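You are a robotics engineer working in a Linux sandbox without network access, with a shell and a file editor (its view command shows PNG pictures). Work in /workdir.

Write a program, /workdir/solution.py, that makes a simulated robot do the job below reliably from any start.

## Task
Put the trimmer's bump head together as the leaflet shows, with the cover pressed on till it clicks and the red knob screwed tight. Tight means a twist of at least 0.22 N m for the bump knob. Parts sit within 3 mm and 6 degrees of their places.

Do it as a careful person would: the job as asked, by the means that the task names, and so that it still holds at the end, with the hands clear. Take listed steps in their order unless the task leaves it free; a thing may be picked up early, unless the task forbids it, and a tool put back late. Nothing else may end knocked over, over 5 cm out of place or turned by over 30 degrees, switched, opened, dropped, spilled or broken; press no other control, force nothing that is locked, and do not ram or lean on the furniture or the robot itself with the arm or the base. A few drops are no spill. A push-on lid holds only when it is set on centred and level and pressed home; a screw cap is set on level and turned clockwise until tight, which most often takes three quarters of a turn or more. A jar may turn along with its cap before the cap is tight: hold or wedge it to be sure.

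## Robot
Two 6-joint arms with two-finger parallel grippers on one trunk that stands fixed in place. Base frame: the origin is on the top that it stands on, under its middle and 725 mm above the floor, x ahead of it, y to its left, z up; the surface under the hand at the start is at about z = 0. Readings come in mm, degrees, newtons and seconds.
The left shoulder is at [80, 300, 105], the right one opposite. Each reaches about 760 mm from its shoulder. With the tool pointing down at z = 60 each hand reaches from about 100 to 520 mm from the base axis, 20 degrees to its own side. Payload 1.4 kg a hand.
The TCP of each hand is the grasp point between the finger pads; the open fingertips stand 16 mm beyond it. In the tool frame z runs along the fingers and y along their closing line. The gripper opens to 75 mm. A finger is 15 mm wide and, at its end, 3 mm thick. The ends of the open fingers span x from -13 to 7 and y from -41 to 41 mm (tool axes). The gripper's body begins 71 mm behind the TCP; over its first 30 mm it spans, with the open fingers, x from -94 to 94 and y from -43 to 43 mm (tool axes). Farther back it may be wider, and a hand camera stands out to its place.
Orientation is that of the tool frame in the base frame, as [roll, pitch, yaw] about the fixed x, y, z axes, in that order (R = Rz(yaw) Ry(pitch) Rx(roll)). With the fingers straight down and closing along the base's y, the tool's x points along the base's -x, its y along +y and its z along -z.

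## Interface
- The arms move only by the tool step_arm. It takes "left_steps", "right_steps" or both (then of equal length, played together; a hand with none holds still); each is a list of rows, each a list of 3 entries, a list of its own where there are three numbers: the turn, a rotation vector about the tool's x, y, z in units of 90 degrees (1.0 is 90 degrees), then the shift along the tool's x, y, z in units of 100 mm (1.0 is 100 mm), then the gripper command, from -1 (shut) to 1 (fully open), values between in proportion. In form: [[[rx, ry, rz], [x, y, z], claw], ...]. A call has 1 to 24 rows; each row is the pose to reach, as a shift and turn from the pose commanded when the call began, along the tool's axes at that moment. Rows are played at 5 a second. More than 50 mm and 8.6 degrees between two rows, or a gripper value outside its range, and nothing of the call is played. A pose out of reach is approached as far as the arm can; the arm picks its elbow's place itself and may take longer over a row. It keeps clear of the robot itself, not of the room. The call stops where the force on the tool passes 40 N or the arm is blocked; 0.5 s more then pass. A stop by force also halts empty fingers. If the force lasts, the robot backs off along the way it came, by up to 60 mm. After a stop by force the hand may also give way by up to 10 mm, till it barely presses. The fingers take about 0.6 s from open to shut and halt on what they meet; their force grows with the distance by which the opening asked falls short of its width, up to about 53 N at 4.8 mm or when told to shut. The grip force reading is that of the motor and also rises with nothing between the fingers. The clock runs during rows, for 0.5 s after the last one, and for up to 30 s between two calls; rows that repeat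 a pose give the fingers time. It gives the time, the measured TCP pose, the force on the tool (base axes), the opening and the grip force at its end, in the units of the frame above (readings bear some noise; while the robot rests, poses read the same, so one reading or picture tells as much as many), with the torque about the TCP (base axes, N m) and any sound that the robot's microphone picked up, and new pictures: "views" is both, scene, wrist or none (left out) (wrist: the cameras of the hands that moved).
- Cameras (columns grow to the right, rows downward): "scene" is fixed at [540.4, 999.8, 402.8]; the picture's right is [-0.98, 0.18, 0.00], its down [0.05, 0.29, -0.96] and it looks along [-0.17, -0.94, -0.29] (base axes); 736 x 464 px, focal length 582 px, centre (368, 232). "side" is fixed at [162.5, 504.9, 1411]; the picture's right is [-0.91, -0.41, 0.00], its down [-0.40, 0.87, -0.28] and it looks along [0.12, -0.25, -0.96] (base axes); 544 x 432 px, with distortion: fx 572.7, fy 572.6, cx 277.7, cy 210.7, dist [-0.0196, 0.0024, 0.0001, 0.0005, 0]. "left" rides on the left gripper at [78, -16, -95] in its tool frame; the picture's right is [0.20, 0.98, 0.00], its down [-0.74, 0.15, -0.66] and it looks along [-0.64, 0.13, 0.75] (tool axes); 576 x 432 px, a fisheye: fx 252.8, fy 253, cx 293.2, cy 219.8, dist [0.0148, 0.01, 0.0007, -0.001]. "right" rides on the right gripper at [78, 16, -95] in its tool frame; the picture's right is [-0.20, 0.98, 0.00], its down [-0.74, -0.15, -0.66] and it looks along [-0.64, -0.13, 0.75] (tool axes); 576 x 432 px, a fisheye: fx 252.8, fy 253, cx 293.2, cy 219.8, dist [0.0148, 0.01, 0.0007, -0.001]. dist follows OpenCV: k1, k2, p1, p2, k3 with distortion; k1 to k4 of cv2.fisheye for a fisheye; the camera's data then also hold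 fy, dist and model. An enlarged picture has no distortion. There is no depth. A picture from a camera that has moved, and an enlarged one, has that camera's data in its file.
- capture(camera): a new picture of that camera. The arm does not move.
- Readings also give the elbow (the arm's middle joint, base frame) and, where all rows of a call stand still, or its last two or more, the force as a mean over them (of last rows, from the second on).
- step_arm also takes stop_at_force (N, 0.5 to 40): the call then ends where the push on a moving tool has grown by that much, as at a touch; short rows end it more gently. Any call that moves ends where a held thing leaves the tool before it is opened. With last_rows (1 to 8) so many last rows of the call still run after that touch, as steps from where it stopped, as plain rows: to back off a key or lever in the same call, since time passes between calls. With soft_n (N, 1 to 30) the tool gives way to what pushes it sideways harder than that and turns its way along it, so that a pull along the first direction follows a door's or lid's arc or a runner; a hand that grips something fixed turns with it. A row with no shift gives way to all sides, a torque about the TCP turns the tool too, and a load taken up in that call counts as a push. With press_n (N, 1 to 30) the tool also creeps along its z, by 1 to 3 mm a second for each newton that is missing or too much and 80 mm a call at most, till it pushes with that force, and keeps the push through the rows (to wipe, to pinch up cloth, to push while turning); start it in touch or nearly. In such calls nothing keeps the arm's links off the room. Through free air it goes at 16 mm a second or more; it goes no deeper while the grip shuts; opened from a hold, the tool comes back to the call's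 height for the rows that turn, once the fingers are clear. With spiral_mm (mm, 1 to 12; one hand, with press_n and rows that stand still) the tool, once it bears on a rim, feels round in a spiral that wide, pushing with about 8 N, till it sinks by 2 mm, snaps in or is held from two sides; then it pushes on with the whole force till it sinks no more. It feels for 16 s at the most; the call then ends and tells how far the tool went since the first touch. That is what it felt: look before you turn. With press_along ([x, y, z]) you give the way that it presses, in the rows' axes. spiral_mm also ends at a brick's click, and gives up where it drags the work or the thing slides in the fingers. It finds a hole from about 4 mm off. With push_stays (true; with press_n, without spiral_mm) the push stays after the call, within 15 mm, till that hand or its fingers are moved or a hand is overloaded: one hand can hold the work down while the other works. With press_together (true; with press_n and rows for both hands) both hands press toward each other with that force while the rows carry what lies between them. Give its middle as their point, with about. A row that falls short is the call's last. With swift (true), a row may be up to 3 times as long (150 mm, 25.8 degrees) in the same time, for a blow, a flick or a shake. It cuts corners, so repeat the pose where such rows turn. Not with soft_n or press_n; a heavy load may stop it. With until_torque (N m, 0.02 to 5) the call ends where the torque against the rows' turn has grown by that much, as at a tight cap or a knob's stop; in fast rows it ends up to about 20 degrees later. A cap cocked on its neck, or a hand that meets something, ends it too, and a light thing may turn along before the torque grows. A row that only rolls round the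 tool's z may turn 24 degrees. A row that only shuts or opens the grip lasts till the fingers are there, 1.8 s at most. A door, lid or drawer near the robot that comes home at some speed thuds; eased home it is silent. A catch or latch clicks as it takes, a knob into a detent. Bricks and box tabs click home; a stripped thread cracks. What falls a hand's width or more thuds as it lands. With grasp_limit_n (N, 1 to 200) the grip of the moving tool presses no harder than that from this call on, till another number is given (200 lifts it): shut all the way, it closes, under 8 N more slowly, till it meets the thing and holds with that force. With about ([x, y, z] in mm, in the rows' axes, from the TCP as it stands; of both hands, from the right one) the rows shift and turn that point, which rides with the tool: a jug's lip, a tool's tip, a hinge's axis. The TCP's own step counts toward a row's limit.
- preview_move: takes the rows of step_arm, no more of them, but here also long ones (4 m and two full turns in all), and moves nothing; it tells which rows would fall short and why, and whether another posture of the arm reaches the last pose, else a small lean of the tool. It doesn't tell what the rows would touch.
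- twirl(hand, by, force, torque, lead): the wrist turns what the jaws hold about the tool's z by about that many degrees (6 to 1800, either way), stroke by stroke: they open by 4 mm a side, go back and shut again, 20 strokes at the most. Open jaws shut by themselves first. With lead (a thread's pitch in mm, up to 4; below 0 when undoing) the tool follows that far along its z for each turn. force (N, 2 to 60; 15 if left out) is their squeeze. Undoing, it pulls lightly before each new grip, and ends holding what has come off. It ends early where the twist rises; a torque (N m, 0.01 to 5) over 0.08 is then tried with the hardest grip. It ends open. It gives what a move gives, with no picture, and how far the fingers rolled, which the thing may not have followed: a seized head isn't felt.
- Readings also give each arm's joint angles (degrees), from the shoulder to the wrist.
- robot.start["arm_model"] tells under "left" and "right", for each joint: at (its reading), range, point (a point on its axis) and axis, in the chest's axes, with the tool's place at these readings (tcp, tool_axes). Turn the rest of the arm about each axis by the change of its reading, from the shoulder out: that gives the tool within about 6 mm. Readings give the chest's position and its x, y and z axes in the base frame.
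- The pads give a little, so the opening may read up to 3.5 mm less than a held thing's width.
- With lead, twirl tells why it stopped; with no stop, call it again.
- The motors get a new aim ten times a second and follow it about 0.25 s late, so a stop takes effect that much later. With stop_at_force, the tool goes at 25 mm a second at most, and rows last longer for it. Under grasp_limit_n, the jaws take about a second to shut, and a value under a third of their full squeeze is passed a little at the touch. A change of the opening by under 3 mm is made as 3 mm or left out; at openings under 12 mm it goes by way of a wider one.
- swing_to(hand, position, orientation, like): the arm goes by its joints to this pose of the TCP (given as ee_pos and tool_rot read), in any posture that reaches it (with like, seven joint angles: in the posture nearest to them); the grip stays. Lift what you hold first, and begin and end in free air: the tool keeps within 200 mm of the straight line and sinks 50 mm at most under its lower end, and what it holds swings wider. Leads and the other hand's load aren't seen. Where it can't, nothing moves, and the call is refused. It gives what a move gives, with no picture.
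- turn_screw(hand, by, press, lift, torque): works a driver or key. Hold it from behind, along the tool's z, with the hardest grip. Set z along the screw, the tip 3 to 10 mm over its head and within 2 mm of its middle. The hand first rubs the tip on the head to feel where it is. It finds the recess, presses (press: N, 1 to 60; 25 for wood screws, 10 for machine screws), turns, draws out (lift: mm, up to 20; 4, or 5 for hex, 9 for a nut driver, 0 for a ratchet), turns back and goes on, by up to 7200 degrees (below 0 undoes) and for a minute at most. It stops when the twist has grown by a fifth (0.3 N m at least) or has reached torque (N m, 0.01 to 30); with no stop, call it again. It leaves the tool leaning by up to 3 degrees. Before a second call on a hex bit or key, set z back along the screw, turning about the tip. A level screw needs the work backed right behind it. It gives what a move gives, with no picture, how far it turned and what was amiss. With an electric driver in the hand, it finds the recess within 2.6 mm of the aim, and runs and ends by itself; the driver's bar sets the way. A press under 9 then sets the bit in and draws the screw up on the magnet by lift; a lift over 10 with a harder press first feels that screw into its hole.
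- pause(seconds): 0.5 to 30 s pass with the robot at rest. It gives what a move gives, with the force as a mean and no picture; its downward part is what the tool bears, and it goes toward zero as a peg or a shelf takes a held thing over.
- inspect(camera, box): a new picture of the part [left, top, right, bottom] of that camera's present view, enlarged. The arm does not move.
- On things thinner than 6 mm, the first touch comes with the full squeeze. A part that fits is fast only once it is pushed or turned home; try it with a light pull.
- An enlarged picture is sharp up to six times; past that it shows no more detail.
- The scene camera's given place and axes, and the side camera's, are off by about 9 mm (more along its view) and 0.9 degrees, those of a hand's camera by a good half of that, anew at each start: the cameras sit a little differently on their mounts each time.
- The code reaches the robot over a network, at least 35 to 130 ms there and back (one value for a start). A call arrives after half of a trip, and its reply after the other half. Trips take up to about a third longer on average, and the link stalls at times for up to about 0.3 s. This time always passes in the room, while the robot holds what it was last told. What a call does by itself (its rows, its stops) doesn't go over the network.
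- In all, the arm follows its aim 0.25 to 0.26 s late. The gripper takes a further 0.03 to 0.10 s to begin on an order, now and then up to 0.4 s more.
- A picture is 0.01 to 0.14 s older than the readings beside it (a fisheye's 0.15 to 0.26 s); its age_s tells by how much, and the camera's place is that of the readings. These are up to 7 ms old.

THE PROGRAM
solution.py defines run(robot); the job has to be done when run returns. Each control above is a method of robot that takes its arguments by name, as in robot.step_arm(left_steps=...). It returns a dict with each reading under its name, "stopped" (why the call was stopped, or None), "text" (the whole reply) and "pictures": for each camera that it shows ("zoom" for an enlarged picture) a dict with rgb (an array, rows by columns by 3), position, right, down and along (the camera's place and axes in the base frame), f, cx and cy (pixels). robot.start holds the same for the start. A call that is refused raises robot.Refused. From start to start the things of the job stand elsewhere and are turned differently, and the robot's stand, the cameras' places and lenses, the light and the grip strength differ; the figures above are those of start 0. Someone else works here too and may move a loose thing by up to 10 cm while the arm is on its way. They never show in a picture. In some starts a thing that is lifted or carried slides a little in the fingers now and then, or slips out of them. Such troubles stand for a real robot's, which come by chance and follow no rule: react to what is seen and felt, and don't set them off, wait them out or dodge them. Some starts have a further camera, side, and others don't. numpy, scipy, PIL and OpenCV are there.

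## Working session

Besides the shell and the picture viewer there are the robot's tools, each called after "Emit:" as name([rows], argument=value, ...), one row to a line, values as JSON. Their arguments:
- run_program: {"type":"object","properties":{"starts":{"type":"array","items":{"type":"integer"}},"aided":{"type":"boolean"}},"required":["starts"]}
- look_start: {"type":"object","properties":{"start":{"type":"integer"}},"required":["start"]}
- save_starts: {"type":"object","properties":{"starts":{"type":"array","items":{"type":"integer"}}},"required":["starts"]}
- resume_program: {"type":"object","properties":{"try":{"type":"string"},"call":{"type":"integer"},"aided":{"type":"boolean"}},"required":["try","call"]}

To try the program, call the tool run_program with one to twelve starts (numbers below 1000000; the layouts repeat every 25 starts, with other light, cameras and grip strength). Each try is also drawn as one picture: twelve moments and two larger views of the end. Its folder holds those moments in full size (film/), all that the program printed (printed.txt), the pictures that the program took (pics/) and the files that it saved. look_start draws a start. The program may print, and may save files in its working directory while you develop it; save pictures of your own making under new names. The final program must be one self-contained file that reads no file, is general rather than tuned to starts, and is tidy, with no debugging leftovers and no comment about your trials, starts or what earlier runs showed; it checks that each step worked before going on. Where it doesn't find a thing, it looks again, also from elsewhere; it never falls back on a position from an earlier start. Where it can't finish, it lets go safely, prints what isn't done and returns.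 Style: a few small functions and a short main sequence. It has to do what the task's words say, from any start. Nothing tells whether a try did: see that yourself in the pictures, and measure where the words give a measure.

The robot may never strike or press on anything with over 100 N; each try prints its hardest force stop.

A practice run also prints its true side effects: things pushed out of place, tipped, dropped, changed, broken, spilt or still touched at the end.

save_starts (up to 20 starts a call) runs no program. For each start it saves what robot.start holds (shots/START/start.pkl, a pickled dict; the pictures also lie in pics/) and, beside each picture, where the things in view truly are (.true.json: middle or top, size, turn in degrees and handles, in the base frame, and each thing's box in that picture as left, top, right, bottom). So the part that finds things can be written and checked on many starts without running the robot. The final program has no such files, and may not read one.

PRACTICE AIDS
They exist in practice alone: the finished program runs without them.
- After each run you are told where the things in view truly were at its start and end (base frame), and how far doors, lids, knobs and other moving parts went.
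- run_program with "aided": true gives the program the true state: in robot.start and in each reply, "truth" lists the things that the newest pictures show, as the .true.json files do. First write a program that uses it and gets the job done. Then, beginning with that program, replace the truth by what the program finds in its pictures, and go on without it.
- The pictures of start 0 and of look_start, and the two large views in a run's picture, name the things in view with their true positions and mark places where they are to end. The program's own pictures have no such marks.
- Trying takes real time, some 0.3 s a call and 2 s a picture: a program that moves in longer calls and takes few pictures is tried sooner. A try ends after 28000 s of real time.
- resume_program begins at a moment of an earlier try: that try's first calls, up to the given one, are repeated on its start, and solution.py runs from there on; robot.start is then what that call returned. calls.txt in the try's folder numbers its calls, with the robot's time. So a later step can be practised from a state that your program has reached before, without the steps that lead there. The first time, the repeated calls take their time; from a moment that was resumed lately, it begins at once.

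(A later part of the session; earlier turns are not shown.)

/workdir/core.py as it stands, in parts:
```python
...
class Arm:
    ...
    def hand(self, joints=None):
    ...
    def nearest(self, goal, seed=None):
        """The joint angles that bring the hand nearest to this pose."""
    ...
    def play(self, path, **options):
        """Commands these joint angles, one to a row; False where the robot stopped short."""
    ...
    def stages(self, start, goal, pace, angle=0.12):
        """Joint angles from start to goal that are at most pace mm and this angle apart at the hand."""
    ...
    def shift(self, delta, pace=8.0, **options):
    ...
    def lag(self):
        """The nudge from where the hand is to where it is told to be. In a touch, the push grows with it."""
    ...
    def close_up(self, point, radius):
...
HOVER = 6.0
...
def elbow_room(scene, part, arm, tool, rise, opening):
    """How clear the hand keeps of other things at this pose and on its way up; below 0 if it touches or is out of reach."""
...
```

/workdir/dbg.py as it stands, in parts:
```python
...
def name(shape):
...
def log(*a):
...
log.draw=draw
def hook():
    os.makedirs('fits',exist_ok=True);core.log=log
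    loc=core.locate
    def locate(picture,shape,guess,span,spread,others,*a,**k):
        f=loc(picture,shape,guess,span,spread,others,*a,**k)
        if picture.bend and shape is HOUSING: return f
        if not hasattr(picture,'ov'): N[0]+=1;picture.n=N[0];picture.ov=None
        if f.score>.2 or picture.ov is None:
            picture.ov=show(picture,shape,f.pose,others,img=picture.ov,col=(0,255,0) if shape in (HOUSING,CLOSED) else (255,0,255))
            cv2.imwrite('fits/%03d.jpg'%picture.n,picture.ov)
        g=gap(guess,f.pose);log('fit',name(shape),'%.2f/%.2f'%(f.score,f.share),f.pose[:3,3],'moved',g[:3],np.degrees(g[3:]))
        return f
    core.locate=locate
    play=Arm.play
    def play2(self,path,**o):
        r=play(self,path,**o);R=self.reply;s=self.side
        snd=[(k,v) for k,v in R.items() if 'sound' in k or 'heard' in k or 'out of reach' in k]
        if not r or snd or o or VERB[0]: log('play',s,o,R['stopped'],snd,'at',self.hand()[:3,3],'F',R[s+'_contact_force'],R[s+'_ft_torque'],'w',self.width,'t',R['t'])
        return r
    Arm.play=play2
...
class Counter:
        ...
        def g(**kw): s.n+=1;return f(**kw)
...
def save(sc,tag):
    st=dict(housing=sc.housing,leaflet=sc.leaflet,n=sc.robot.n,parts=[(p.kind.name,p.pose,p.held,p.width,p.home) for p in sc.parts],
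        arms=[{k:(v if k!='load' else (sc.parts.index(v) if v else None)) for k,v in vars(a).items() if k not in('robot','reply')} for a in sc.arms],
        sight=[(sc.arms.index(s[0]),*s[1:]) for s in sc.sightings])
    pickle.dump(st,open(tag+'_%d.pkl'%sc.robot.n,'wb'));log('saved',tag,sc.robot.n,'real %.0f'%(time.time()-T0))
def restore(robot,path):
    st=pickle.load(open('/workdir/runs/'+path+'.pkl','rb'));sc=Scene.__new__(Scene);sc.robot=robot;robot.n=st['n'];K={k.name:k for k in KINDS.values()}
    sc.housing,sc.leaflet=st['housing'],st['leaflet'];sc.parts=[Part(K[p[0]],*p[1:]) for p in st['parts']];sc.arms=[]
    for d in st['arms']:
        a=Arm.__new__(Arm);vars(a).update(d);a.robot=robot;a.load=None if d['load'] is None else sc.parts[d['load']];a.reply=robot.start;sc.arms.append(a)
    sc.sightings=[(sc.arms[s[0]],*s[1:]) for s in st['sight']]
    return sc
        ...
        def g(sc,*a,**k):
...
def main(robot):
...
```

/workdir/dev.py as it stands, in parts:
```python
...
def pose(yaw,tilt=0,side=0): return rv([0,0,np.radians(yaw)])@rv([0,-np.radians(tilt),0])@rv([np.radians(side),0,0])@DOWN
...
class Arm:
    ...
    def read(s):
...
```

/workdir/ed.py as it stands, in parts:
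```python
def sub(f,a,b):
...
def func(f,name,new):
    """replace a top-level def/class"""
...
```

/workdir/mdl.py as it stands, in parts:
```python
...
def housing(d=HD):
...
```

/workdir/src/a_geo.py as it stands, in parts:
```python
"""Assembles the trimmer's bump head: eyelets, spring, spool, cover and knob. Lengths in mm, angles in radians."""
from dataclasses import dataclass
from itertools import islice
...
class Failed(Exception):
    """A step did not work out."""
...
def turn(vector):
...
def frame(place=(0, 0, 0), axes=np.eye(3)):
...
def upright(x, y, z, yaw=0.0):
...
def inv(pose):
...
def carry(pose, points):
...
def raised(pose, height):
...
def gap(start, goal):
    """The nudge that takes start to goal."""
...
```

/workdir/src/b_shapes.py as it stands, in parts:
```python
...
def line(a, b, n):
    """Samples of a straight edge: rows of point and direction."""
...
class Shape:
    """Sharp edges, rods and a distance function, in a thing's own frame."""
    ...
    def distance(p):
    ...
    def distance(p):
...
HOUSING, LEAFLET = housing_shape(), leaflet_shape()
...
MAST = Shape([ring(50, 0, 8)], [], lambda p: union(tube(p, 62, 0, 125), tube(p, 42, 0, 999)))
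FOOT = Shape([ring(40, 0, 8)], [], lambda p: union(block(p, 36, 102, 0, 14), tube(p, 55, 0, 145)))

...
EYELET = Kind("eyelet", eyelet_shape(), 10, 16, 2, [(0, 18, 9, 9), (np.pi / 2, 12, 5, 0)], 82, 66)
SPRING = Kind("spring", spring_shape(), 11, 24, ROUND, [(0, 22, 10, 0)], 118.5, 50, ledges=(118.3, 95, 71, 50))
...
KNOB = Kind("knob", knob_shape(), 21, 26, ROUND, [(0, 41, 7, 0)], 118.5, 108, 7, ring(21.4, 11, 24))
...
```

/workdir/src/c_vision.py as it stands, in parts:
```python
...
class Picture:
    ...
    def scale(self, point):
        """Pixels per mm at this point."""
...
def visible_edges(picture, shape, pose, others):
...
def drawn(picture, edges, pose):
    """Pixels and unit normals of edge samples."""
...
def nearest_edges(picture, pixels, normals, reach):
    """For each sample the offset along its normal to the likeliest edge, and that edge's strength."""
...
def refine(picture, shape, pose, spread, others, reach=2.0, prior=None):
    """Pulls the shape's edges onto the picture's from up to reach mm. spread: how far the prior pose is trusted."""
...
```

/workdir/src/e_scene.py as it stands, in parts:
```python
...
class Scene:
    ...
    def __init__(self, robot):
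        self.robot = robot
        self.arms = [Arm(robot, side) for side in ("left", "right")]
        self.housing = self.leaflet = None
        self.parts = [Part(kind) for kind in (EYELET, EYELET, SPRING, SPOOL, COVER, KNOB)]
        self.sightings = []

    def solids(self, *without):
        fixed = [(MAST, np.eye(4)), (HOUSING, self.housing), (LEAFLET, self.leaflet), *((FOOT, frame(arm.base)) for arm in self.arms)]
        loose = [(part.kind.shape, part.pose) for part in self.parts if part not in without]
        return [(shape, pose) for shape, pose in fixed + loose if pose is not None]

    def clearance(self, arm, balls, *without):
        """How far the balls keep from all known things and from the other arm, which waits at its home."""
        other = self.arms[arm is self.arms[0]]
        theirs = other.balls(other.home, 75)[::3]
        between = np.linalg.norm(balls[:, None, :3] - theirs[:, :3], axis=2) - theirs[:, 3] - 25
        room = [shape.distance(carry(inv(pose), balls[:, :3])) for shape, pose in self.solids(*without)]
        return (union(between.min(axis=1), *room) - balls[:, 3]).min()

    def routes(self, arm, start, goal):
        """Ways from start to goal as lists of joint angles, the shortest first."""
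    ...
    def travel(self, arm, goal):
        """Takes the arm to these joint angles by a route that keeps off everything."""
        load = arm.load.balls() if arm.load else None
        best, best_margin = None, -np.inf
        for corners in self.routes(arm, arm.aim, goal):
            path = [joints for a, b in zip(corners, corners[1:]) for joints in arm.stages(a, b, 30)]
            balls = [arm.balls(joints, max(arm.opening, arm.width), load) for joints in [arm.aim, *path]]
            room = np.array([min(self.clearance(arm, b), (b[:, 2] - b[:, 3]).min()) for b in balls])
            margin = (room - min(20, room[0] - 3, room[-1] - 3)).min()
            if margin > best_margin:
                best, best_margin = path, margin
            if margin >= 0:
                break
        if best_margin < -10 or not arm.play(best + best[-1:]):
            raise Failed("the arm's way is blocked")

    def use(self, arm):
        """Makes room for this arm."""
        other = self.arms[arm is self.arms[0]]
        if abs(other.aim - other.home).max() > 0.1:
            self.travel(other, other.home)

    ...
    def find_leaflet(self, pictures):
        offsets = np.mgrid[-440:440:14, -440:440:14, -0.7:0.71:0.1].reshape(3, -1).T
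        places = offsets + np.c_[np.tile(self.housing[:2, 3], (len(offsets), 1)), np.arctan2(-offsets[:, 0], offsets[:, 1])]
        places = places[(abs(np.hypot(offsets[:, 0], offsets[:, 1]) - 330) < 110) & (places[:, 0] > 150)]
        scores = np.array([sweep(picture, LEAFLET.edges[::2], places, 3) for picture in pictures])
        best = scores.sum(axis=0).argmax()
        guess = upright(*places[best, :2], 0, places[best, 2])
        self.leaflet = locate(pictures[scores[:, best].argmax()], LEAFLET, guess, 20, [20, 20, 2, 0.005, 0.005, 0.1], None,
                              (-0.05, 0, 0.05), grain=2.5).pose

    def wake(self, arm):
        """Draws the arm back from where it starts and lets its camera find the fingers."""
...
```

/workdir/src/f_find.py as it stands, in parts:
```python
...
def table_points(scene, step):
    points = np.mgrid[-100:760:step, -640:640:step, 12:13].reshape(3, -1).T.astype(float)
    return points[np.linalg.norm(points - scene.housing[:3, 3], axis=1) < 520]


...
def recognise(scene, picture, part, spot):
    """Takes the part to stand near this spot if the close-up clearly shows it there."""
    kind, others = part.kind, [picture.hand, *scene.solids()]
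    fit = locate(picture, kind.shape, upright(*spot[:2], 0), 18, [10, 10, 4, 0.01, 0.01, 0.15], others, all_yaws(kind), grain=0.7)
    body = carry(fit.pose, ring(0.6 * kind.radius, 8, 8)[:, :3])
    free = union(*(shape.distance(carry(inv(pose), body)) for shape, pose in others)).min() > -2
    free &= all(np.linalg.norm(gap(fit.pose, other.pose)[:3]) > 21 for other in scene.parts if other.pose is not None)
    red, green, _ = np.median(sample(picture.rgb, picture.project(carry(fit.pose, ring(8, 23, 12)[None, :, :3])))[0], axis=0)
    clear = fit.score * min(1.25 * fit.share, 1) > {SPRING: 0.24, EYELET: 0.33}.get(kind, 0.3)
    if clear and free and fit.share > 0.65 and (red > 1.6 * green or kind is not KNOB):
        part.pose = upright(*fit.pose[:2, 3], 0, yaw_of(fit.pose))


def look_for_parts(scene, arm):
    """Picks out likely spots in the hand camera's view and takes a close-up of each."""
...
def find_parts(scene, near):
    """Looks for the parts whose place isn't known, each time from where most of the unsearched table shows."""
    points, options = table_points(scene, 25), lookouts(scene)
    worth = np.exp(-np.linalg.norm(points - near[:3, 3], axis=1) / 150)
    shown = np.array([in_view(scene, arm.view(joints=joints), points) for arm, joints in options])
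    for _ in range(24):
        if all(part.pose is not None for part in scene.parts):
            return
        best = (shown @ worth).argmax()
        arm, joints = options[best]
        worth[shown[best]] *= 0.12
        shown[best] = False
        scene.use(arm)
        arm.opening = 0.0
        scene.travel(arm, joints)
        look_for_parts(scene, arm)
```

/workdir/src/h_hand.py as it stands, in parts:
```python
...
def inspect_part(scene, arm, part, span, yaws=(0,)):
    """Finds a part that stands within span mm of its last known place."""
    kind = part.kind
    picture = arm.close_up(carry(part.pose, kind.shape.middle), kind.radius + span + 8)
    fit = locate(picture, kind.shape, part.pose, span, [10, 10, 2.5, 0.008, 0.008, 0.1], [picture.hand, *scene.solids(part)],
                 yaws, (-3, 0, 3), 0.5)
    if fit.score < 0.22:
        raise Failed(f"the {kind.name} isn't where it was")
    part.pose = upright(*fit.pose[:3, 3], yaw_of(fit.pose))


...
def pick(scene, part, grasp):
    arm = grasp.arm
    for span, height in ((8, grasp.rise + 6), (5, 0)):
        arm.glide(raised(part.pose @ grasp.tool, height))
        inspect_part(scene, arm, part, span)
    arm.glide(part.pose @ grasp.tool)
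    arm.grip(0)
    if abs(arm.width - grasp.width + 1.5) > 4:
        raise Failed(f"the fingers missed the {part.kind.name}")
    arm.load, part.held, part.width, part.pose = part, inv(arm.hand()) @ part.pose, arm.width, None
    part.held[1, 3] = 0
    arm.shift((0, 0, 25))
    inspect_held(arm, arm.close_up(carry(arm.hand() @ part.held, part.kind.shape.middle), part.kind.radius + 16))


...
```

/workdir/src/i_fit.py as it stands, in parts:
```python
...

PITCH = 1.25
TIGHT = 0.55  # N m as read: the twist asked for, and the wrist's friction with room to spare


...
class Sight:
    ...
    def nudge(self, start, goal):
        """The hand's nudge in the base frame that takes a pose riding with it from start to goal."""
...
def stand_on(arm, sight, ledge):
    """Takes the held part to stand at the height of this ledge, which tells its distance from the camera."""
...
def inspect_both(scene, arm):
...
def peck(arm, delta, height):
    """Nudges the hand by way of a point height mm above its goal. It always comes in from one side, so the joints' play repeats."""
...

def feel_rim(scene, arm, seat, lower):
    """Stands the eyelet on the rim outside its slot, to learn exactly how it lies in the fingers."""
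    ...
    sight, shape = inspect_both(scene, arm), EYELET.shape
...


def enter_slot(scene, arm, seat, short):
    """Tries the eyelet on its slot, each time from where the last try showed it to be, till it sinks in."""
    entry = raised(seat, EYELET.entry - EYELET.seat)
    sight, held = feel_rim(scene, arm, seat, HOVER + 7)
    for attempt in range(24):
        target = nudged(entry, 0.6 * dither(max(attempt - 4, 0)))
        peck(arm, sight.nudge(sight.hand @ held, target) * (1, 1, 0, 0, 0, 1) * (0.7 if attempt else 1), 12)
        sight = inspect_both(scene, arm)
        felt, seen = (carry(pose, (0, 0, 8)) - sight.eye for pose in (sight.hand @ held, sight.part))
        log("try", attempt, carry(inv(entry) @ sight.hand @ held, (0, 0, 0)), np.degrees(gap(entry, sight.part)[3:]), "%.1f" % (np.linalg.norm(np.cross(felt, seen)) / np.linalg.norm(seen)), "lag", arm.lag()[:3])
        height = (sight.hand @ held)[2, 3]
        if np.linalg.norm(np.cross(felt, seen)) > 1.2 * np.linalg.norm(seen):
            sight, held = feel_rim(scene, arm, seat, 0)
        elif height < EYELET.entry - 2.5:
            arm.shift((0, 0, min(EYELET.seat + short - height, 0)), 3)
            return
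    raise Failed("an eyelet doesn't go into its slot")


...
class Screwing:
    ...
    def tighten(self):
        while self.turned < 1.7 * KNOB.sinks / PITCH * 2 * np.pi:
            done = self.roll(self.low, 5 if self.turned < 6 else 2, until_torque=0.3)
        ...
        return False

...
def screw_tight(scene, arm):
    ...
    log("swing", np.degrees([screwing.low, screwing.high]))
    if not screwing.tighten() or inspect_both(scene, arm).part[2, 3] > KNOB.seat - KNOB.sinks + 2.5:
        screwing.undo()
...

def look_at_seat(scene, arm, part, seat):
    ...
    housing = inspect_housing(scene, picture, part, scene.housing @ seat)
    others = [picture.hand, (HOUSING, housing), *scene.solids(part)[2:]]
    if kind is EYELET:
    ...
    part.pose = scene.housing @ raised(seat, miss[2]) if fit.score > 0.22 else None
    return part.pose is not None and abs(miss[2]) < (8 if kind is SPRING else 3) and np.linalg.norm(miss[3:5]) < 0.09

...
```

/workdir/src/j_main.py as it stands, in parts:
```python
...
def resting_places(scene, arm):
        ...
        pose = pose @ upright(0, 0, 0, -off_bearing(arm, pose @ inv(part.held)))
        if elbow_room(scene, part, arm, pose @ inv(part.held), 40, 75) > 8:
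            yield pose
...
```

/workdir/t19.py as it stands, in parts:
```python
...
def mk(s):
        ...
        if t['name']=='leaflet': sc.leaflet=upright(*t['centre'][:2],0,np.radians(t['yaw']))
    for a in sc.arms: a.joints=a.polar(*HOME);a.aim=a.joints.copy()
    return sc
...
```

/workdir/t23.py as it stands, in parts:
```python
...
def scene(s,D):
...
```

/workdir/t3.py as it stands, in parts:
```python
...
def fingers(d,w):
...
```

```bash
cd /workdir; python3 - <<'E'
from ed import *
func('i_fit.py','feel_rim','''
def rub(arm):
    """Circles the hand twice round its aim, so that a part which it presses down lightly slides about."""
    offsets = [7 * min(turns, 1) * turn((0, 0, 2 * np.pi * turns))[0] for turns in np.linspace(0.1, 2, 20)]
    arm.play([arm.nearest(frame(offset) @ arm.hand(arm.aim), arm.aim) for offset in offsets] + [arm.aim] * 2)


def feel_rim(scene, arm, seat, lower):
    """Stands the eyelet on the rim outside its slot, to learn exactly how it lies in the fingers."""
    peck(arm, np.r_[scene.housing[:3, :3] @ seat[:3, 3] * (0.1, 0.1, 0) - (0, 0, lower), 0, 0, 0], 14)
    sight, shape = inspect_both(scene, arm), EYELET.shape
    log("rim", sight.part[:3, 3], "lag", arm.lag()[:3])
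    if arm.lag()[2] < -4:
        stand_on(arm, sight, EYELET.entry)
    picture = arm.close_up(carry(sight.housing @ sight.part, shape.middle), 26)
    others = [picture.hand, (HOUSING, sight.housing)]
    fit = refine(picture, shape, sight.housing @ sight.part, [2, 2, 0.02, 0.01, 0.01, 0.02], others, 1)
    return sight, inv(arm.hand()) @ fit.pose
''')
func('i_fit.py','enter_slot','''
def enter_slot(scene, arm, seat, short):
    """Sets the eyelet on its slot and rubs it about till it sinks in, then lowers it as far as the fingers may go."""
    entry = raised(seat, EYELET.entry - EYELET.seat)
    sight, held = feel_rim(scene, arm, seat, HOVER + 7)
    for _ in range(14):
        miss = gap(entry, sight.hand @ held)
        if miss[2] < -3.5 and np.linalg.norm(miss[:2]) < 3:
            return arm.shift((0, 0, min(EYELET.seat + short - EYELET.entry - miss[2], 0)), 3)
        peck(arm, sight.nudge(sight.hand @ held, entry) * (0.8, 0.8, 1, 0, 0, 0.8) - (0, 0, 5 + arm.lag()[2], 0, 0, 0), 12)
        rub(arm)
        sight = inspect_both(scene, arm)
        felt, seen = (carry(pose, (0, 0, 8)) - sight.eye for pose in (sight.hand @ held, sight.part))
        log("try", _, carry(inv(entry) @ sight.hand @ held, (0, 0, 0)), np.degrees(gap(entry, sight.part)[3:]), "%.1f" % (np.linalg.norm(np.cross(felt, seen)) / np.linalg.norm(seen)), "lag", arm.lag()[:3])
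        if np.linalg.norm(np.cross(felt, seen)) > 1.2 * np.linalg.norm(seen):
            sight, held = feel_rim(scene, arm, seat, 3)
    raise Failed("an eyelet doesn't go into its slot")
''')
sub('i_fit.py',"    if not screwing.tighten() or inspect_both(scene, arm).part[2, 3] > KNOB.seat - KNOB.sinks + 2.5:",
"    if not screwing.tighten() or screwing.turned < 0.7 * THREAD:")
sub('i_fit.py',"        while self.turned < 1.7 * KNOB.sinks / PITCH * 2 * np.pi:","        while self.turned < 1.7 * THREAD:")
sub('i_fit.py',"PITCH = 1.25\n","PITCH = 1.25\nTHREAD = 2 * np.pi * KNOB.sinks / PITCH  # how far the knob turns till it is down\n")
sub('i_fit.py',"(8 if kind is SPRING else 3)","{SPRING: 8, KNOB: 4.5}.get(kind, 3)")
sub('b_shapes.py',"FOOT = Shape(","FENCE = Shape([line((-400, 440, 0), (400, 440, 0), 8)], [], lambda p: 400 - p[..., 1])  # with its ledge, behind the housing\nFOOT = Shape(")
sub('e_scene.py',"self.housing = self.leaflet = None","self.housing = self.leaflet = self.fence = None")
sub('e_scene.py',"        self.sightings = []\n","        self.sightings = []\n        self.doubts = []  # places where a part seemed to be but couldn't be taken\n")
sub('e_scene.py',"        fixed = [(MAST, np.eye(4)), (HOUSING, self.housing), (LEAFLET, self.leaflet), *((FOOT, frame(arm.base)) for arm in self.arms)]\n",
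"        fixed = [(HOUSING, self.housing), (LEAFLET, self.leaflet), (FENCE, self.fence), (MAST, np.eye(4))]\n        fixed += [(FOOT, frame(arm.base)) for arm in self.arms]\n")
sub('i_fit.py',"*scene.solids(part)[2:]]","*scene.solids(part)[1:]]")
sub('e_scene.py',"(-0.05, 0, 0.05), grain=2.5).pose\n","(-0.05, 0, 0.05), grain=2.5).pose\n        self.fence = self.housing @ upright(0, 0, 0, np.pi * ((inv(self.housing) @ self.leaflet)[1, 3] < 0))\n")
sub('e_scene.py',"- theirs[:, 3] - 25","- theirs[:, 3] - 18")
func_old=open('src/e_scene.py').read()
a=func_old.index("        best, best_margin = None, -np.inf");b=func_old.index("    def use(self")
new='''        best, best_room = None, -np.inf
        for corners in self.routes(arm, arm.aim, goal):
            path = [joints for a, b in zip(corners, corners[1:]) for joints in arm.stages(a, b, 30)]
            balls = [arm.balls(joints, max(arm.opening, arm.width), load) for joints in [arm.aim, *path]]
            room = [min(self.clearance(arm, b), (b[:, 2] - b[:, 3]).min()) for b in balls]
            at_ends = min(room[0], room[-1])
            if min(room) > best_room:
                best, best_room = path, min(room)
            if best_room >= min(20, at_ends - 3):
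                break
        if best_room < min(4, at_ends - 10) or not arm.play(best + best[-1:]):
            raise Failed("the arm's way is blocked")

'''
open('src/e_scene.py','w').write(func_old[:a]+new+func_old[b:])
sub('f_find.py',"    return points[np.linalg.norm(points - scene.housing[:3, 3], axis=1) < 520]",
"    near = np.linalg.norm(points - scene.housing[:3, 3], axis=1) < 540\n    return points[near & (FENCE.distance(carry(inv(scene.fence), points)) > 40)]")
sub('f_find.py',"    clear = fit.score * min(1.25 * fit.share, 1) > {SPRING: 0.24, EYELET: 0.33}.get(kind, 0.3)\n",
"    doubt = 0.05 * sum(np.linalg.norm(gap(fit.pose, pose)[:3]) < 15 for pose in scene.doubts)\n    clear = fit.score * min(1.25 * fit.share, 1) - doubt > {SPRING: 0.22, EYELET: 0.34}.get(kind, 0.28)\n")
sub('f_find.py',"        scene.use(arm)\n        arm.opening = 0.0\n        scene.travel(arm, joints)\n        look_for_parts(scene, arm)",
"        scene.use(arm)\n        arm.opening = 0.0\n        with suppress(Failed):\n            scene.travel(arm, joints)\n        look_for_parts(scene, arm)")
sub('a_geo.py',"from dataclasses","from contextlib import suppress\nfrom dataclasses")
sub('h_hand.py',"        raise Failed(f\"the {kind.name} isn't where it was\")","        scene.doubts.append(part.pose)\n        raise Failed(f\"the {kind.name} isn't where it was\")")
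sub('h_hand.py',"        raise Failed(f\"the fingers missed","        scene.doubts.append(part.pose)\n        raise Failed(f\"the fingers missed")
sub('j_main.py',"elbow_room(scene, part, arm, pose @ inv(part.held), 40, 75) > 8","elbow_room(scene, part, arm, raised(pose, 10) @ inv(part.held), 30, arm.width + 10) > 8")
s=open('dbg.py').read()
s=s.replace("leaflet=sc.leaflet,","leaflet=sc.leaflet,fence=sc.fence,").replace("sc.arms=[]\n","sc.arms=[];sc.doubts=[];sc.fence=st.get('fence')\n    if sc.fence is None: sc.fence=sc.housing@upright(0,0,0,np.pi*((inv(sc.housing)@sc.leaflet)[1,3]<0))\n")
open('dbg.py','w').write(s)
s=open('t19.py').read()
s=s.replace("    for a in sc.arms: a.joints","    if sc.leaflet is not None: sc.fence=sc.housing@upright(0,0,0,np.pi*((inv(sc.housing)@sc.leaflet)[1,3]<0))\n    for a in sc.arms: a.joints")
open('t19.py','w').write(s)
E
python3 build.py; python3 t19.py 22 10 0 | cut -c1-250; python3 mon.py 043_25:61,62 043_27:23
cat > solution.py <<'E'
import sys; sys.path.insert(0,'/workdir')
import dbg
def run(robot):
    dbg.main(robot)
E
```

```text
22 3s eyeL t12 w18 o-103/29 | eyeL t6 w18 o-87/36 | sprL t6 w22 o0/32 | spoL t51 w29 o-26/65 ->(400,-30) | spoL t12 w29 o34/32 | covL t24 w50 o-28/2 | knoL t6 w41 o-20/2 sw189
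10 1s eyeL t24 w12 o-5/-34 | eyeR t6 w18 o54/-28 | sprR t6 w22 o6/-31 | spoR t12 w29 o-1/-31 | covR t6 w50 o-2/-1 | knoR t6 w41 o6/-1 sw189
0 2s eyeL t12 w18 o-54/62 | eyeL t6 w18 o-36/74 | sprL t24 w22 o-18/-22 | spoL t6 w29 o22/-6 | covL t6 w50 o-11/-6 | knoL t6 w41 o5/-6 sw189
```

View /workdir/tmp/v.png

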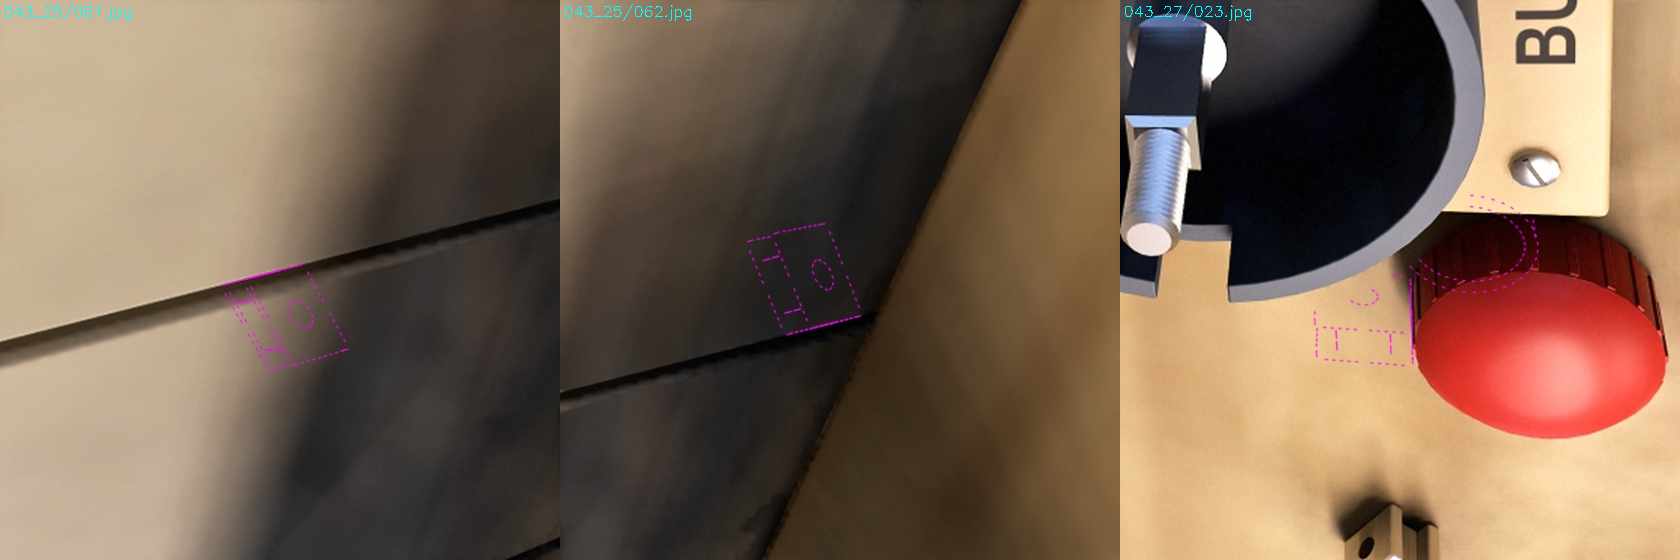

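```bash
cd /workdir; python3 - <<'E'
s=open('dbg.py').read()
s=s.replace("        g=gap(guess,f.pose);log('fit',name(shape),'%.2f/%.2f'%(f.score,f.share),f.pose[:3,3],'moved',g[:3],np.degrees(g[3:]))",
"""        g=gap(guess,f.pose);log('fit',name(shape),'%.2f/%.2f'%(f.score,f.share),f.pose[:3,3],'moved',g[:3],np.degrees(g[3:]),'even %.2f'%even(picture,shape,f.pose,others))""")
s=s.replace("def hook():","""def even(picture,shape,pose,others):
    e=visible_edges(picture,shape,pose,[(shape,pose),*others] if others is not None else [])
    if len(e)<15: return 0
    sc=picture.scale(carry(pose,shape.middle));r=max(.25*sc,1);px,n=drawn(picture,e,pose);o,st=nearest_edges(picture,px,n,r)
    ag=st/(1+(o/(.7*r))**2)**2
    crowd=(np.linalg.norm(px[:,None]-px,axis=2)<1.5*sc).sum(1)
    return np.average(ag,weights=1/crowd)
def hook():""")
open('dbg.py','w').write(s)
E
```

```text
(no output)
```

Emit:
run_program(starts=[52,72,36,37,38,39,40,42,43,44,45,48])

```text
start 52: the program ran to its end; ended at 607 s after 336 calls; force stops 0; side effects: none; picture: runs/048_start52/film.png
truly, at the start (base frame, mm): line eyelet middle [224.0, 460.0, 8.0], turned -35.0 degrees; line eyelet middle [385.0, 306.0, 8.0], turned -25.0 degrees; coil spring middle [173.0, 494.0, 12.0], turned -39.0 degrees; line spool middle [180.0, 172.0, 24.0], turned 49.0 degrees; spool cover middle [267.0, 51.0, 11.0], turned -85.0 degrees; bump knob middle [197.0, 387.0, 13.0], turned 73.0 degrees; flower pot middle [580.0, -250.0, 60.0], turned -90.0 degrees; flower pot middle [610.0, -120.0, 37.0], turned -90.0 degrees; twine ball middle [580.0, 780.0, 34.0], turned -90.0 degrees
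truly, at the end (base frame, mm): line eyelet middle [250.0, 320.0, 74.0], turned -89.0 degrees; line eyelet middle [250.0, 240.0, 74.0], turned 90.0 degrees; coil spring middle [251.0, 281.0, 62.0], turned -96.0 degrees; line spool middle [250.0, 280.0, 78.0], turned 0.0 degrees; spool cover middle [250.0, 280.0, 87.0], turned -40.0 degrees; bump knob middle [250.0, 280.0, 114.0], turned 5.0 degrees; leaflet middle [552.0, 256.0, 133.0], turned -89.0 degrees; flower pot middle [580.0, -250.0, 60.0], turned -90.0 degrees; flower pot middle [610.0, -120.0, 37.0], turned -90.0 degrees
Trying again: the eyelet isn't where it was.
The bump head is assembled.
real 1160

start 72: the program ran to its end; ended at 642 s after 352 calls; force stops 0; side effects: none; picture: runs/048_start72/film.png
truly, at the start (base frame, mm): line eyelet middle [272.0, 89.0, 8.0], turned -148.0 degrees; line eyelet middle [18.0, 164.0, 8.0], turned -15.0 degrees; coil spring middle [222.0, -6.0, 12.0], turned -62.0 degrees; line spool middle [664.0, 75.0, 24.0], turned -77.0 degrees; spool cover middle [543.0, 79.0, 11.0], turned -98.0 degrees; bump knob middle [203.0, 187.0, 13.0], turned 136.0 degrees; leaflet middle [451.0, 374.0, 133.0], turned -6.0 degrees; flower pot middle [770.0, 460.0, 37.0], turned 0.0 degrees
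truly, at the end (base frame, mm): line eyelet middle [330.0, 100.0, 74.0], turned -180.0 degrees; line eyelet middle [410.0, 100.0, 74.0], turned 180.0 degrees; coil spring middle [370.0, 100.0, 62.0], turned -5.0 degrees; line spool middle [370.0, 101.0, 78.0], turned 0.0 degrees; spool cover middle [370.0, 100.0, 87.0], turned -83.0 degrees; bump knob middle [370.0, 100.0, 114.0], turned 160.0 degrees; leaflet middle [451.0, 374.0, 133.0], turned -6.0 degrees; twine ball middle [-130.0, 430.0, 34.0], turned 0.0 degrees
The bump head is assembled.
real 1267

start 36: the program ran to its end; ended at 1209 s after 784 calls; force stops 2, the hardest at 40 N; side effects: none; picture: runs/048_start36/film.png
truly, at the start (base frame, mm): line eyelet middle [425.0, 56.0, 8.0], turned 98.0 degrees; line eyelet middle [382.0, 109.0, 8.0], turned 96.0 degrees; coil spring middle [338.0, 182.0, 12.0], turned -6.0 degrees; line spool middle [135.0, 3.0, 24.0], turned 26.0 degrees; spool cover middle [339.0, -189.0, 11.0], turned -63.0 degrees; bump knob middle [78.0, 153.0, 13.0], turned -164.0 degrees; leaflet middle [555.0, 133.0, 133.0], turned -88.0 degrees; flower pot middle [610.0, -320.0, 37.0], turned -90.0 degrees; flower pot middle [580.0, -450.0, 60.0], turned -90.0 degrees; twine ball middle [580.0, 580.0, 34.0], turned -90.0 degrees
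truly, at the end (base frame, mm): line eyelet middle [250.0, 40.0, 74.0], turned -91.0 degrees; line eyelet middle [250.0, 120.0, 74.0], turned 89.0 degrees; coil spring middle [250.0, 81.0, 62.0], turned -105.0 degrees; line spool middle [250.0, 80.0, 78.0], turned 1.0 degrees; spool cover middle [250.0, 80.0, 87.0], turned -18.0 degrees; bump knob middle [250.0, 80.0, 114.0], turned -158.0 degrees; leaflet middle [555.0, 133.0, 133.0], turned -88.0 degrees; flower pot middle [580.0, -450.0, 60.0], turned -90.0 degrees; flower pot middle [610.0, -320.0, 37.0], turned -90.0 degrees
Trying again: the fingers missed the eyelet.
Trying again: the fingers missed the eyelet.
Trying again: the fingers missed the eyelet.
Trying again: the fingers missed the eyelet.
Trying again: the fingers missed the eyelet.
Trying again: the fingers missed the eyelet.
Trying again: the fingers missed the spring.
Trying again: the fingers missed the spring.
Trying again: the housing isn't seen.
Trying again: the fingers missed the spring.
Trying again: the housing isn't seen.
Trying again: the housing isn't seen.
Trying again: the spool isn't where it was.
Trying again: the knob has slipped out.
Trying again: the knob has slipped out.
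Trying again: the knob has slipped out.
Trying again: the knob has slipped out.
The bump head is assembled.
real 2103

start 37: the program ran to its end; ended at 686 s after 382 calls; force stops 0; side effects: none; picture: runs/048_start37/film.png
truly, at the start (base frame, mm): line eyelet middle [473.0, 376.0, 8.0], turned 137.0 degrees; line eyelet middle [375.0, 104.0, 8.0], turned 163.0 degrees; coil spring middle [468.0, 159.0, 12.0], turned -112.0 degrees; line spool middle [368.0, 218.0, 24.0], turned 53.0 degrees; spool cover middle [300.0, -62.0, 11.0], turned -41.0 degrees; bump knob middle [188.0, -94.0, 13.0], turned 96.0 degrees; flower pot middle [240.0, -410.0, 37.0], turned -135.0 degrees; leaflet middle [516.0, -89.0, 133.0], turned -136.0 degrees
truly, at the end (base frame, mm): line eyelet middle [297.0, 155.0, 74.0], turned -135.0 degrees; line eyelet middle [241.0, 99.0, 74.0], turned -136.0 degrees; coil spring middle [270.0, 127.0, 62.0], turned -142.0 degrees; line spool middle [269.0, 127.0, 78.0], turned 44.0 degrees; spool cover middle [269.0, 127.0, 87.0], turned -25.0 degrees; bump knob middle [269.0, 127.0, 114.0], turned 133.0 degrees; flower pot middle [240.0, -410.0, 37.0], turned -135.0 degrees; flower pot middle [127.0, -481.0, 60.0], turned -135.0 degrees; leaflet middle [516.0, -89.0, 133.0], turned -136.0 degrees
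Trying again: the eyelet isn't where it was.
The bump head is assembled.
real 1297

start 38: the program ran to its end; ended at 656 s after 356 calls; force stops 0; side effects: none; picture: runs/048_start38/film.png
truly, at the start (base frame, mm): line eyelet middle [366.0, 86.0, 8.0], turned 128.0 degrees; line eyelet middle [330.0, 72.0, 8.0], turned 88.0 degrees; coil spring middle [233.0, 46.0, 12.0], turned 142.0 degrees; line spool middle [194.0, -168.0, 24.0], turned -102.0 degrees; spool cover middle [527.0, -275.0, 11.0], turned 117.0 degrees; bump knob middle [307.0, -252.0, 13.0], turned 23.0 degrees; leaflet middle [524.0, 166.0, 133.0], turned -59.0 degrees; twine ball middle [212.0, 537.0, 34.0], turned -45.0 degrees
truly, at the end (base frame, mm): line eyelet middle [304.0, -21.0, 74.0], turned -45.0 degrees; line eyelet middle [361.0, -77.0, 74.0], turned 135.0 degrees; coil spring middle [333.0, -49.0, 62.0], turned 132.0 degrees; line spool middle [333.0, -49.0, 78.0], turned -135.0 degrees; spool cover middle [332.0, -49.0, 87.0], turned 105.0 degrees; bump knob middle [332.0, -49.0, 114.0], turned 60.0 degrees; twine ball middle [212.0, 537.0, 34.0], turned -45.0 degrees; leaflet middle [524.0, 166.0, 133.0], turned -59.0 degrees
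Trying again: the cover has slipped out.
The bump head is assembled.
real 1267

start 39: the program ran to its end; ended at 629 s after 350 calls; force stops 0; side effects: none; picture: runs/048_start39/film.png
truly, at the start (base frame, mm): line eyelet middle [412.0, 87.0, 8.0], turned -114.0 degrees; line eyelet middle [266.0, 406.0, 8.0], turned -15.0 degrees; coil spring middle [271.0, 62.0, 12.0], turned 179.0 degrees; line spool middle [562.0, 1.0, 24.0], turned -118.0 degrees; spool cover middle [303.0, -140.0, 11.0], turned 70.0 degrees; bump knob middle [385.0, 27.0, 13.0], turned -146.0 degrees; leaflet middle [635.0, 287.0, 133.0], turned -93.0 degrees; flower pot middle [680.0, -350.0, 60.0], turned -90.0 degrees; flower pot middle [710.0, -220.0, 37.0], turned -90.0 degrees
truly, at the end (base frame, mm): line eyelet middle [350.0, 140.0, 74.0], turned -90.0 degrees; coil spring middle [351.0, 180.0, 62.0], turned -135.0 degrees; line spool middle [350.0, 180.0, 78.0], turned 179.0 degrees; spool cover middle [350.0, 180.0, 87.0], turned 115.0 degrees; bump knob middle [350.0, 180.0, 114.0], turned -124.0 degrees; leaflet middle [635.0, 287.0, 133.0], turned -93.0 degrees
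The bump head is assembled.
real 1180

start 40: the program ran to its end; ended at 600 s after 329 calls; force stops 0; side effects: none; picture: runs/048_start40/film.png
truly, at the start (base frame, mm): line eyelet middle [218.0, 199.0, 8.0], turned 67.0 degrees; line eyelet middle [471.0, 179.0, 8.0], turned 169.0 degrees; coil spring middle [531.0, 189.0, 12.0], turned -46.0 degrees; line spool middle [258.0, 132.0, 24.0], turned 137.0 degrees; spool cover middle [211.0, -85.0, 11.0], turned 119.0 degrees; bump knob middle [507.0, 79.0, 13.0], turned 137.0 degrees; flower pot middle [346.0, -445.0, 37.0], turned -135.0 degrees; flower pot middle [233.0, -516.0, 60.0], turned -135.0 degrees; leaflet middle [603.0, -115.0, 133.0], turned -131.0 degrees
truly, at the end (base frame, mm): line eyelet middle [403.0, 120.0, 74.0], turned -135.0 degrees; line eyelet middle [347.0, 64.0, 74.0], turned -135.0 degrees; coil spring middle [376.0, 92.0, 62.0], turned -151.0 degrees; line spool middle [375.0, 92.0, 78.0], turned 135.0 degrees; spool cover middle [375.0, 92.0, 87.0], turned 164.0 degrees; bump knob middle [375.0, 92.0, 114.0], turned 176.0 degrees; flower pot middle [346.0, -445.0, 37.0], turned -135.0 degrees; flower pot middle [233.0, -516.0, 60.0], turned -135.0 degrees; leaflet middle [603.0, -115.0, 133.0], turned -131.0 degrees
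Trying again: the spool isn't where it was.
The bump head is assembled.
real 1144

start 42: the program ran to its end; ended at 570 s after 324 calls; force stops 0; side effects: none; picture: runs/048_start42/film.png
truly, at the start (base frame, mm): line eyelet middle [542.0, 319.0, 8.0], turned -90.0 degrees; line eyelet middle [450.0, 266.0, 8.0], turned 44.0 degrees; coil spring middle [596.0, 290.0, 12.0], turned -109.0 degrees; line spool middle [299.0, 288.0, 24.0], turned -1.0 degrees; spool cover middle [225.0, 172.0, 11.0], turned -15.0 degrees; bump knob middle [290.0, 16.0, 13.0], turned 81.0 degrees; flower pot middle [346.0, -375.0, 37.0], turned -135.0 degrees; leaflet middle [503.0, -131.0, 133.0], turned -145.0 degrees; flower pot middle [233.0, -445.0, 60.0], turned -135.0 degrees
truly, at the end (base frame, mm): line eyelet middle [403.0, 191.0, 74.0], turned -136.0 degrees; line eyelet middle [347.0, 135.0, 74.0], turned 45.0 degrees; coil spring middle [374.0, 163.0, 62.0], turned -154.0 degrees; line spool middle [375.0, 163.0, 78.0], turned -46.0 degrees; spool cover middle [375.0, 163.0, 87.0], turned 0.0 degrees; bump knob middle [375.0, 163.0, 114.0], turned 104.0 degrees; flower pot middle [233.0, -445.0, 60.0], turned -135.0 degrees; flower pot middle [346.0, -375.0, 37.0], turned -135.0 degrees; leaflet middle [503.0, -131.0, 133.0], turned -145.0 degrees
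The bump head is assembled.
real 1112

start 43: the program ran to its end; ended at 667 s after 367 calls; force stops 0; side effects: none; picture: runs/048_start43/film.png
truly, at the start (base frame, mm): line eyelet middle [260.0, 176.0, 8.0], turned -158.0 degrees; line eyelet middle [262.0, -84.0, 8.0], turned 65.0 degrees; coil spring middle [421.0, 34.0, 12.0], turned 125.0 degrees; line spool middle [322.0, -277.0, 24.0], turned -83.0 degrees; spool cover middle [492.0, -353.0, 11.0], turned -61.0 degrees; bump knob middle [596.0, -229.0, 13.0], turned 168.0 degrees; twine ball middle [283.0, 467.0, 34.0], turned -45.0 degrees; leaflet middle [567.0, 103.0, 133.0], turned -52.0 degrees
truly, at the end (base frame, mm): line eyelet middle [431.0, -149.0, 74.0], turned 135.0 degrees; line eyelet middle [375.0, -92.0, 74.0], turned -45.0 degrees; coil spring middle [404.0, -120.0, 62.0], turned 139.0 degrees; line spool middle [403.0, -120.0, 78.0], turned -46.0 degrees; spool cover middle [403.0, -120.0, 87.0], turned -31.0 degrees; bump knob middle [403.0, -120.0, 114.0], turned -155.0 degrees; twine ball middle [283.0, 467.0, 34.0], turned -45.0 degrees; leaflet middle [567.0, 103.0, 133.0], turned -52.0 degrees
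The bump head is assembled.
real 1290

start 44: the program ran to its end; ended at 686 s after 378 calls; force stops 0; side effects: none; picture: runs/048_start44/film.png
truly, at the start (base frame, mm): line eyelet middle [537.0, 170.0, 8.0], turned 63.0 degrees; line eyelet middle [358.0, 358.0, 8.0], turned -7.0 degrees; coil spring middle [418.0, 265.0, 12.0], turned 1.0 degrees; line spool middle [158.0, 73.0, 24.0], turned -92.0 degrees; spool cover middle [230.0, -192.0, 11.0], turned 148.0 degrees; bump knob middle [506.0, 222.0, 13.0], turned -53.0 degrees; flower pot middle [346.0, -375.0, 37.0], turned -135.0 degrees; flower pot middle [233.0, -445.0, 60.0], turned -135.0 degrees; leaflet middle [653.0, 12.0, 133.0], turned -138.0 degrees
truly, at the end (base frame, mm): line eyelet middle [346.0, 135.0, 74.0], turned 45.0 degrees; line eyelet middle [403.0, 190.0, 74.0], turned 45.0 degrees; coil spring middle [374.0, 163.0, 62.0], turned -44.0 degrees; line spool middle [375.0, 163.0, 78.0], turned -46.0 degrees; spool cover middle [375.0, 163.0, 87.0], turned -167.0 degrees; bump knob middle [375.0, 163.0, 114.0], turned -45.0 degrees; flower pot middle [233.0, -445.0, 60.0], turned -135.0 degrees; flower pot middle [346.0, -375.0, 37.0], turned -135.0 degrees
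Trying again: the spool isn't where it was.
The bump head is assembled.
real 1306

start 45: the program ran to its end; ended at 688 s after 390 calls; force stops 0; side effects: none; picture: runs/048_start45/film.png
truly, at the start (base frame, mm): line eyelet middle [467.0, 312.0, 8.0], turned 23.0 degrees; line eyelet middle [322.0, 40.0, 8.0], turned 110.0 degrees; coil spring middle [459.0, 212.0, 12.0], turned -34.0 degrees; line spool middle [308.0, 403.0, 24.0], turned -18.0 degrees; spool cover middle [389.0, -158.0, 11.0], turned -17.0 degrees; bump knob middle [241.0, 2.0, 13.0], turned -142.0 degrees; flower pot middle [346.0, -375.0, 37.0], turned -135.0 degrees; flower pot middle [233.0, -445.0, 60.0], turned -135.0 degrees; leaflet middle [633.0, 50.0, 133.0], turned -121.0 degrees
truly, at the end (base frame, mm): line eyelet middle [346.0, 135.0, 74.0], turned 45.0 degrees; line eyelet middle [403.0, 191.0, 74.0], turned -135.0 degrees; coil spring middle [374.0, 162.0, 62.0], turned -153.0 degrees; line spool middle [375.0, 163.0, 78.0], turned -46.0 degrees; spool cover middle [375.0, 163.0, 87.0], turned 13.0 degrees; bump knob middle [375.0, 163.0, 114.0], turned -102.0 degrees; flower pot middle [233.0, -445.0, 60.0], turned -135.0 degrees; flower pot middle [346.0, -375.0, 37.0], turned -135.0 degrees
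The bump head is assembled.
real 1299

start 48: the program ran to its end; ended at 683 s after 414 calls; force stops 0; side effects: none; picture: runs/048_start48/film.png
truly, at the start (base frame, mm): line eyelet middle [171.0, -22.0, 8.0], turned 100.0 degrees; line eyelet middle [358.0, -84.0, 8.0], turned -2.0 degrees; coil spring middle [442.0, 135.0, 12.0], turned -117.0 degrees; line spool middle [238.0, 66.0, 24.0], turned -46.0 degrees; spool cover middle [489.0, -250.0, 11.0], turned -13.0 degrees; bump knob middle [259.0, -154.0, 13.0], turned 148.0 degrees; leaflet middle [604.0, 181.0, 133.0], turned -82.0 degrees; flower pot middle [710.0, -320.0, 37.0], turned -90.0 degrees; flower pot middle [680.0, -450.0, 60.0], turned -90.0 degrees; twine ball middle [680.0, 580.0, 34.0], turned -90.0 degrees
truly, at the end (base frame, mm): line eyelet middle [350.0, 120.0, 74.0], turned 90.0 degrees; line eyelet middle [350.0, 40.0, 74.0], turned -90.0 degrees; coil spring middle [351.0, 80.0, 62.0], turned -87.0 degrees; line spool middle [350.0, 80.0, 78.0], turned -1.0 degrees; spool cover middle [350.0, 80.0, 87.0], turned 32.0 degrees; bump knob middle [350.0, 80.0, 114.0], turned -122.0 degrees; leaflet middle [604.0, 181.0, 133.0], turned -82.0 degrees
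The bump head is assembled.
real 1295
```

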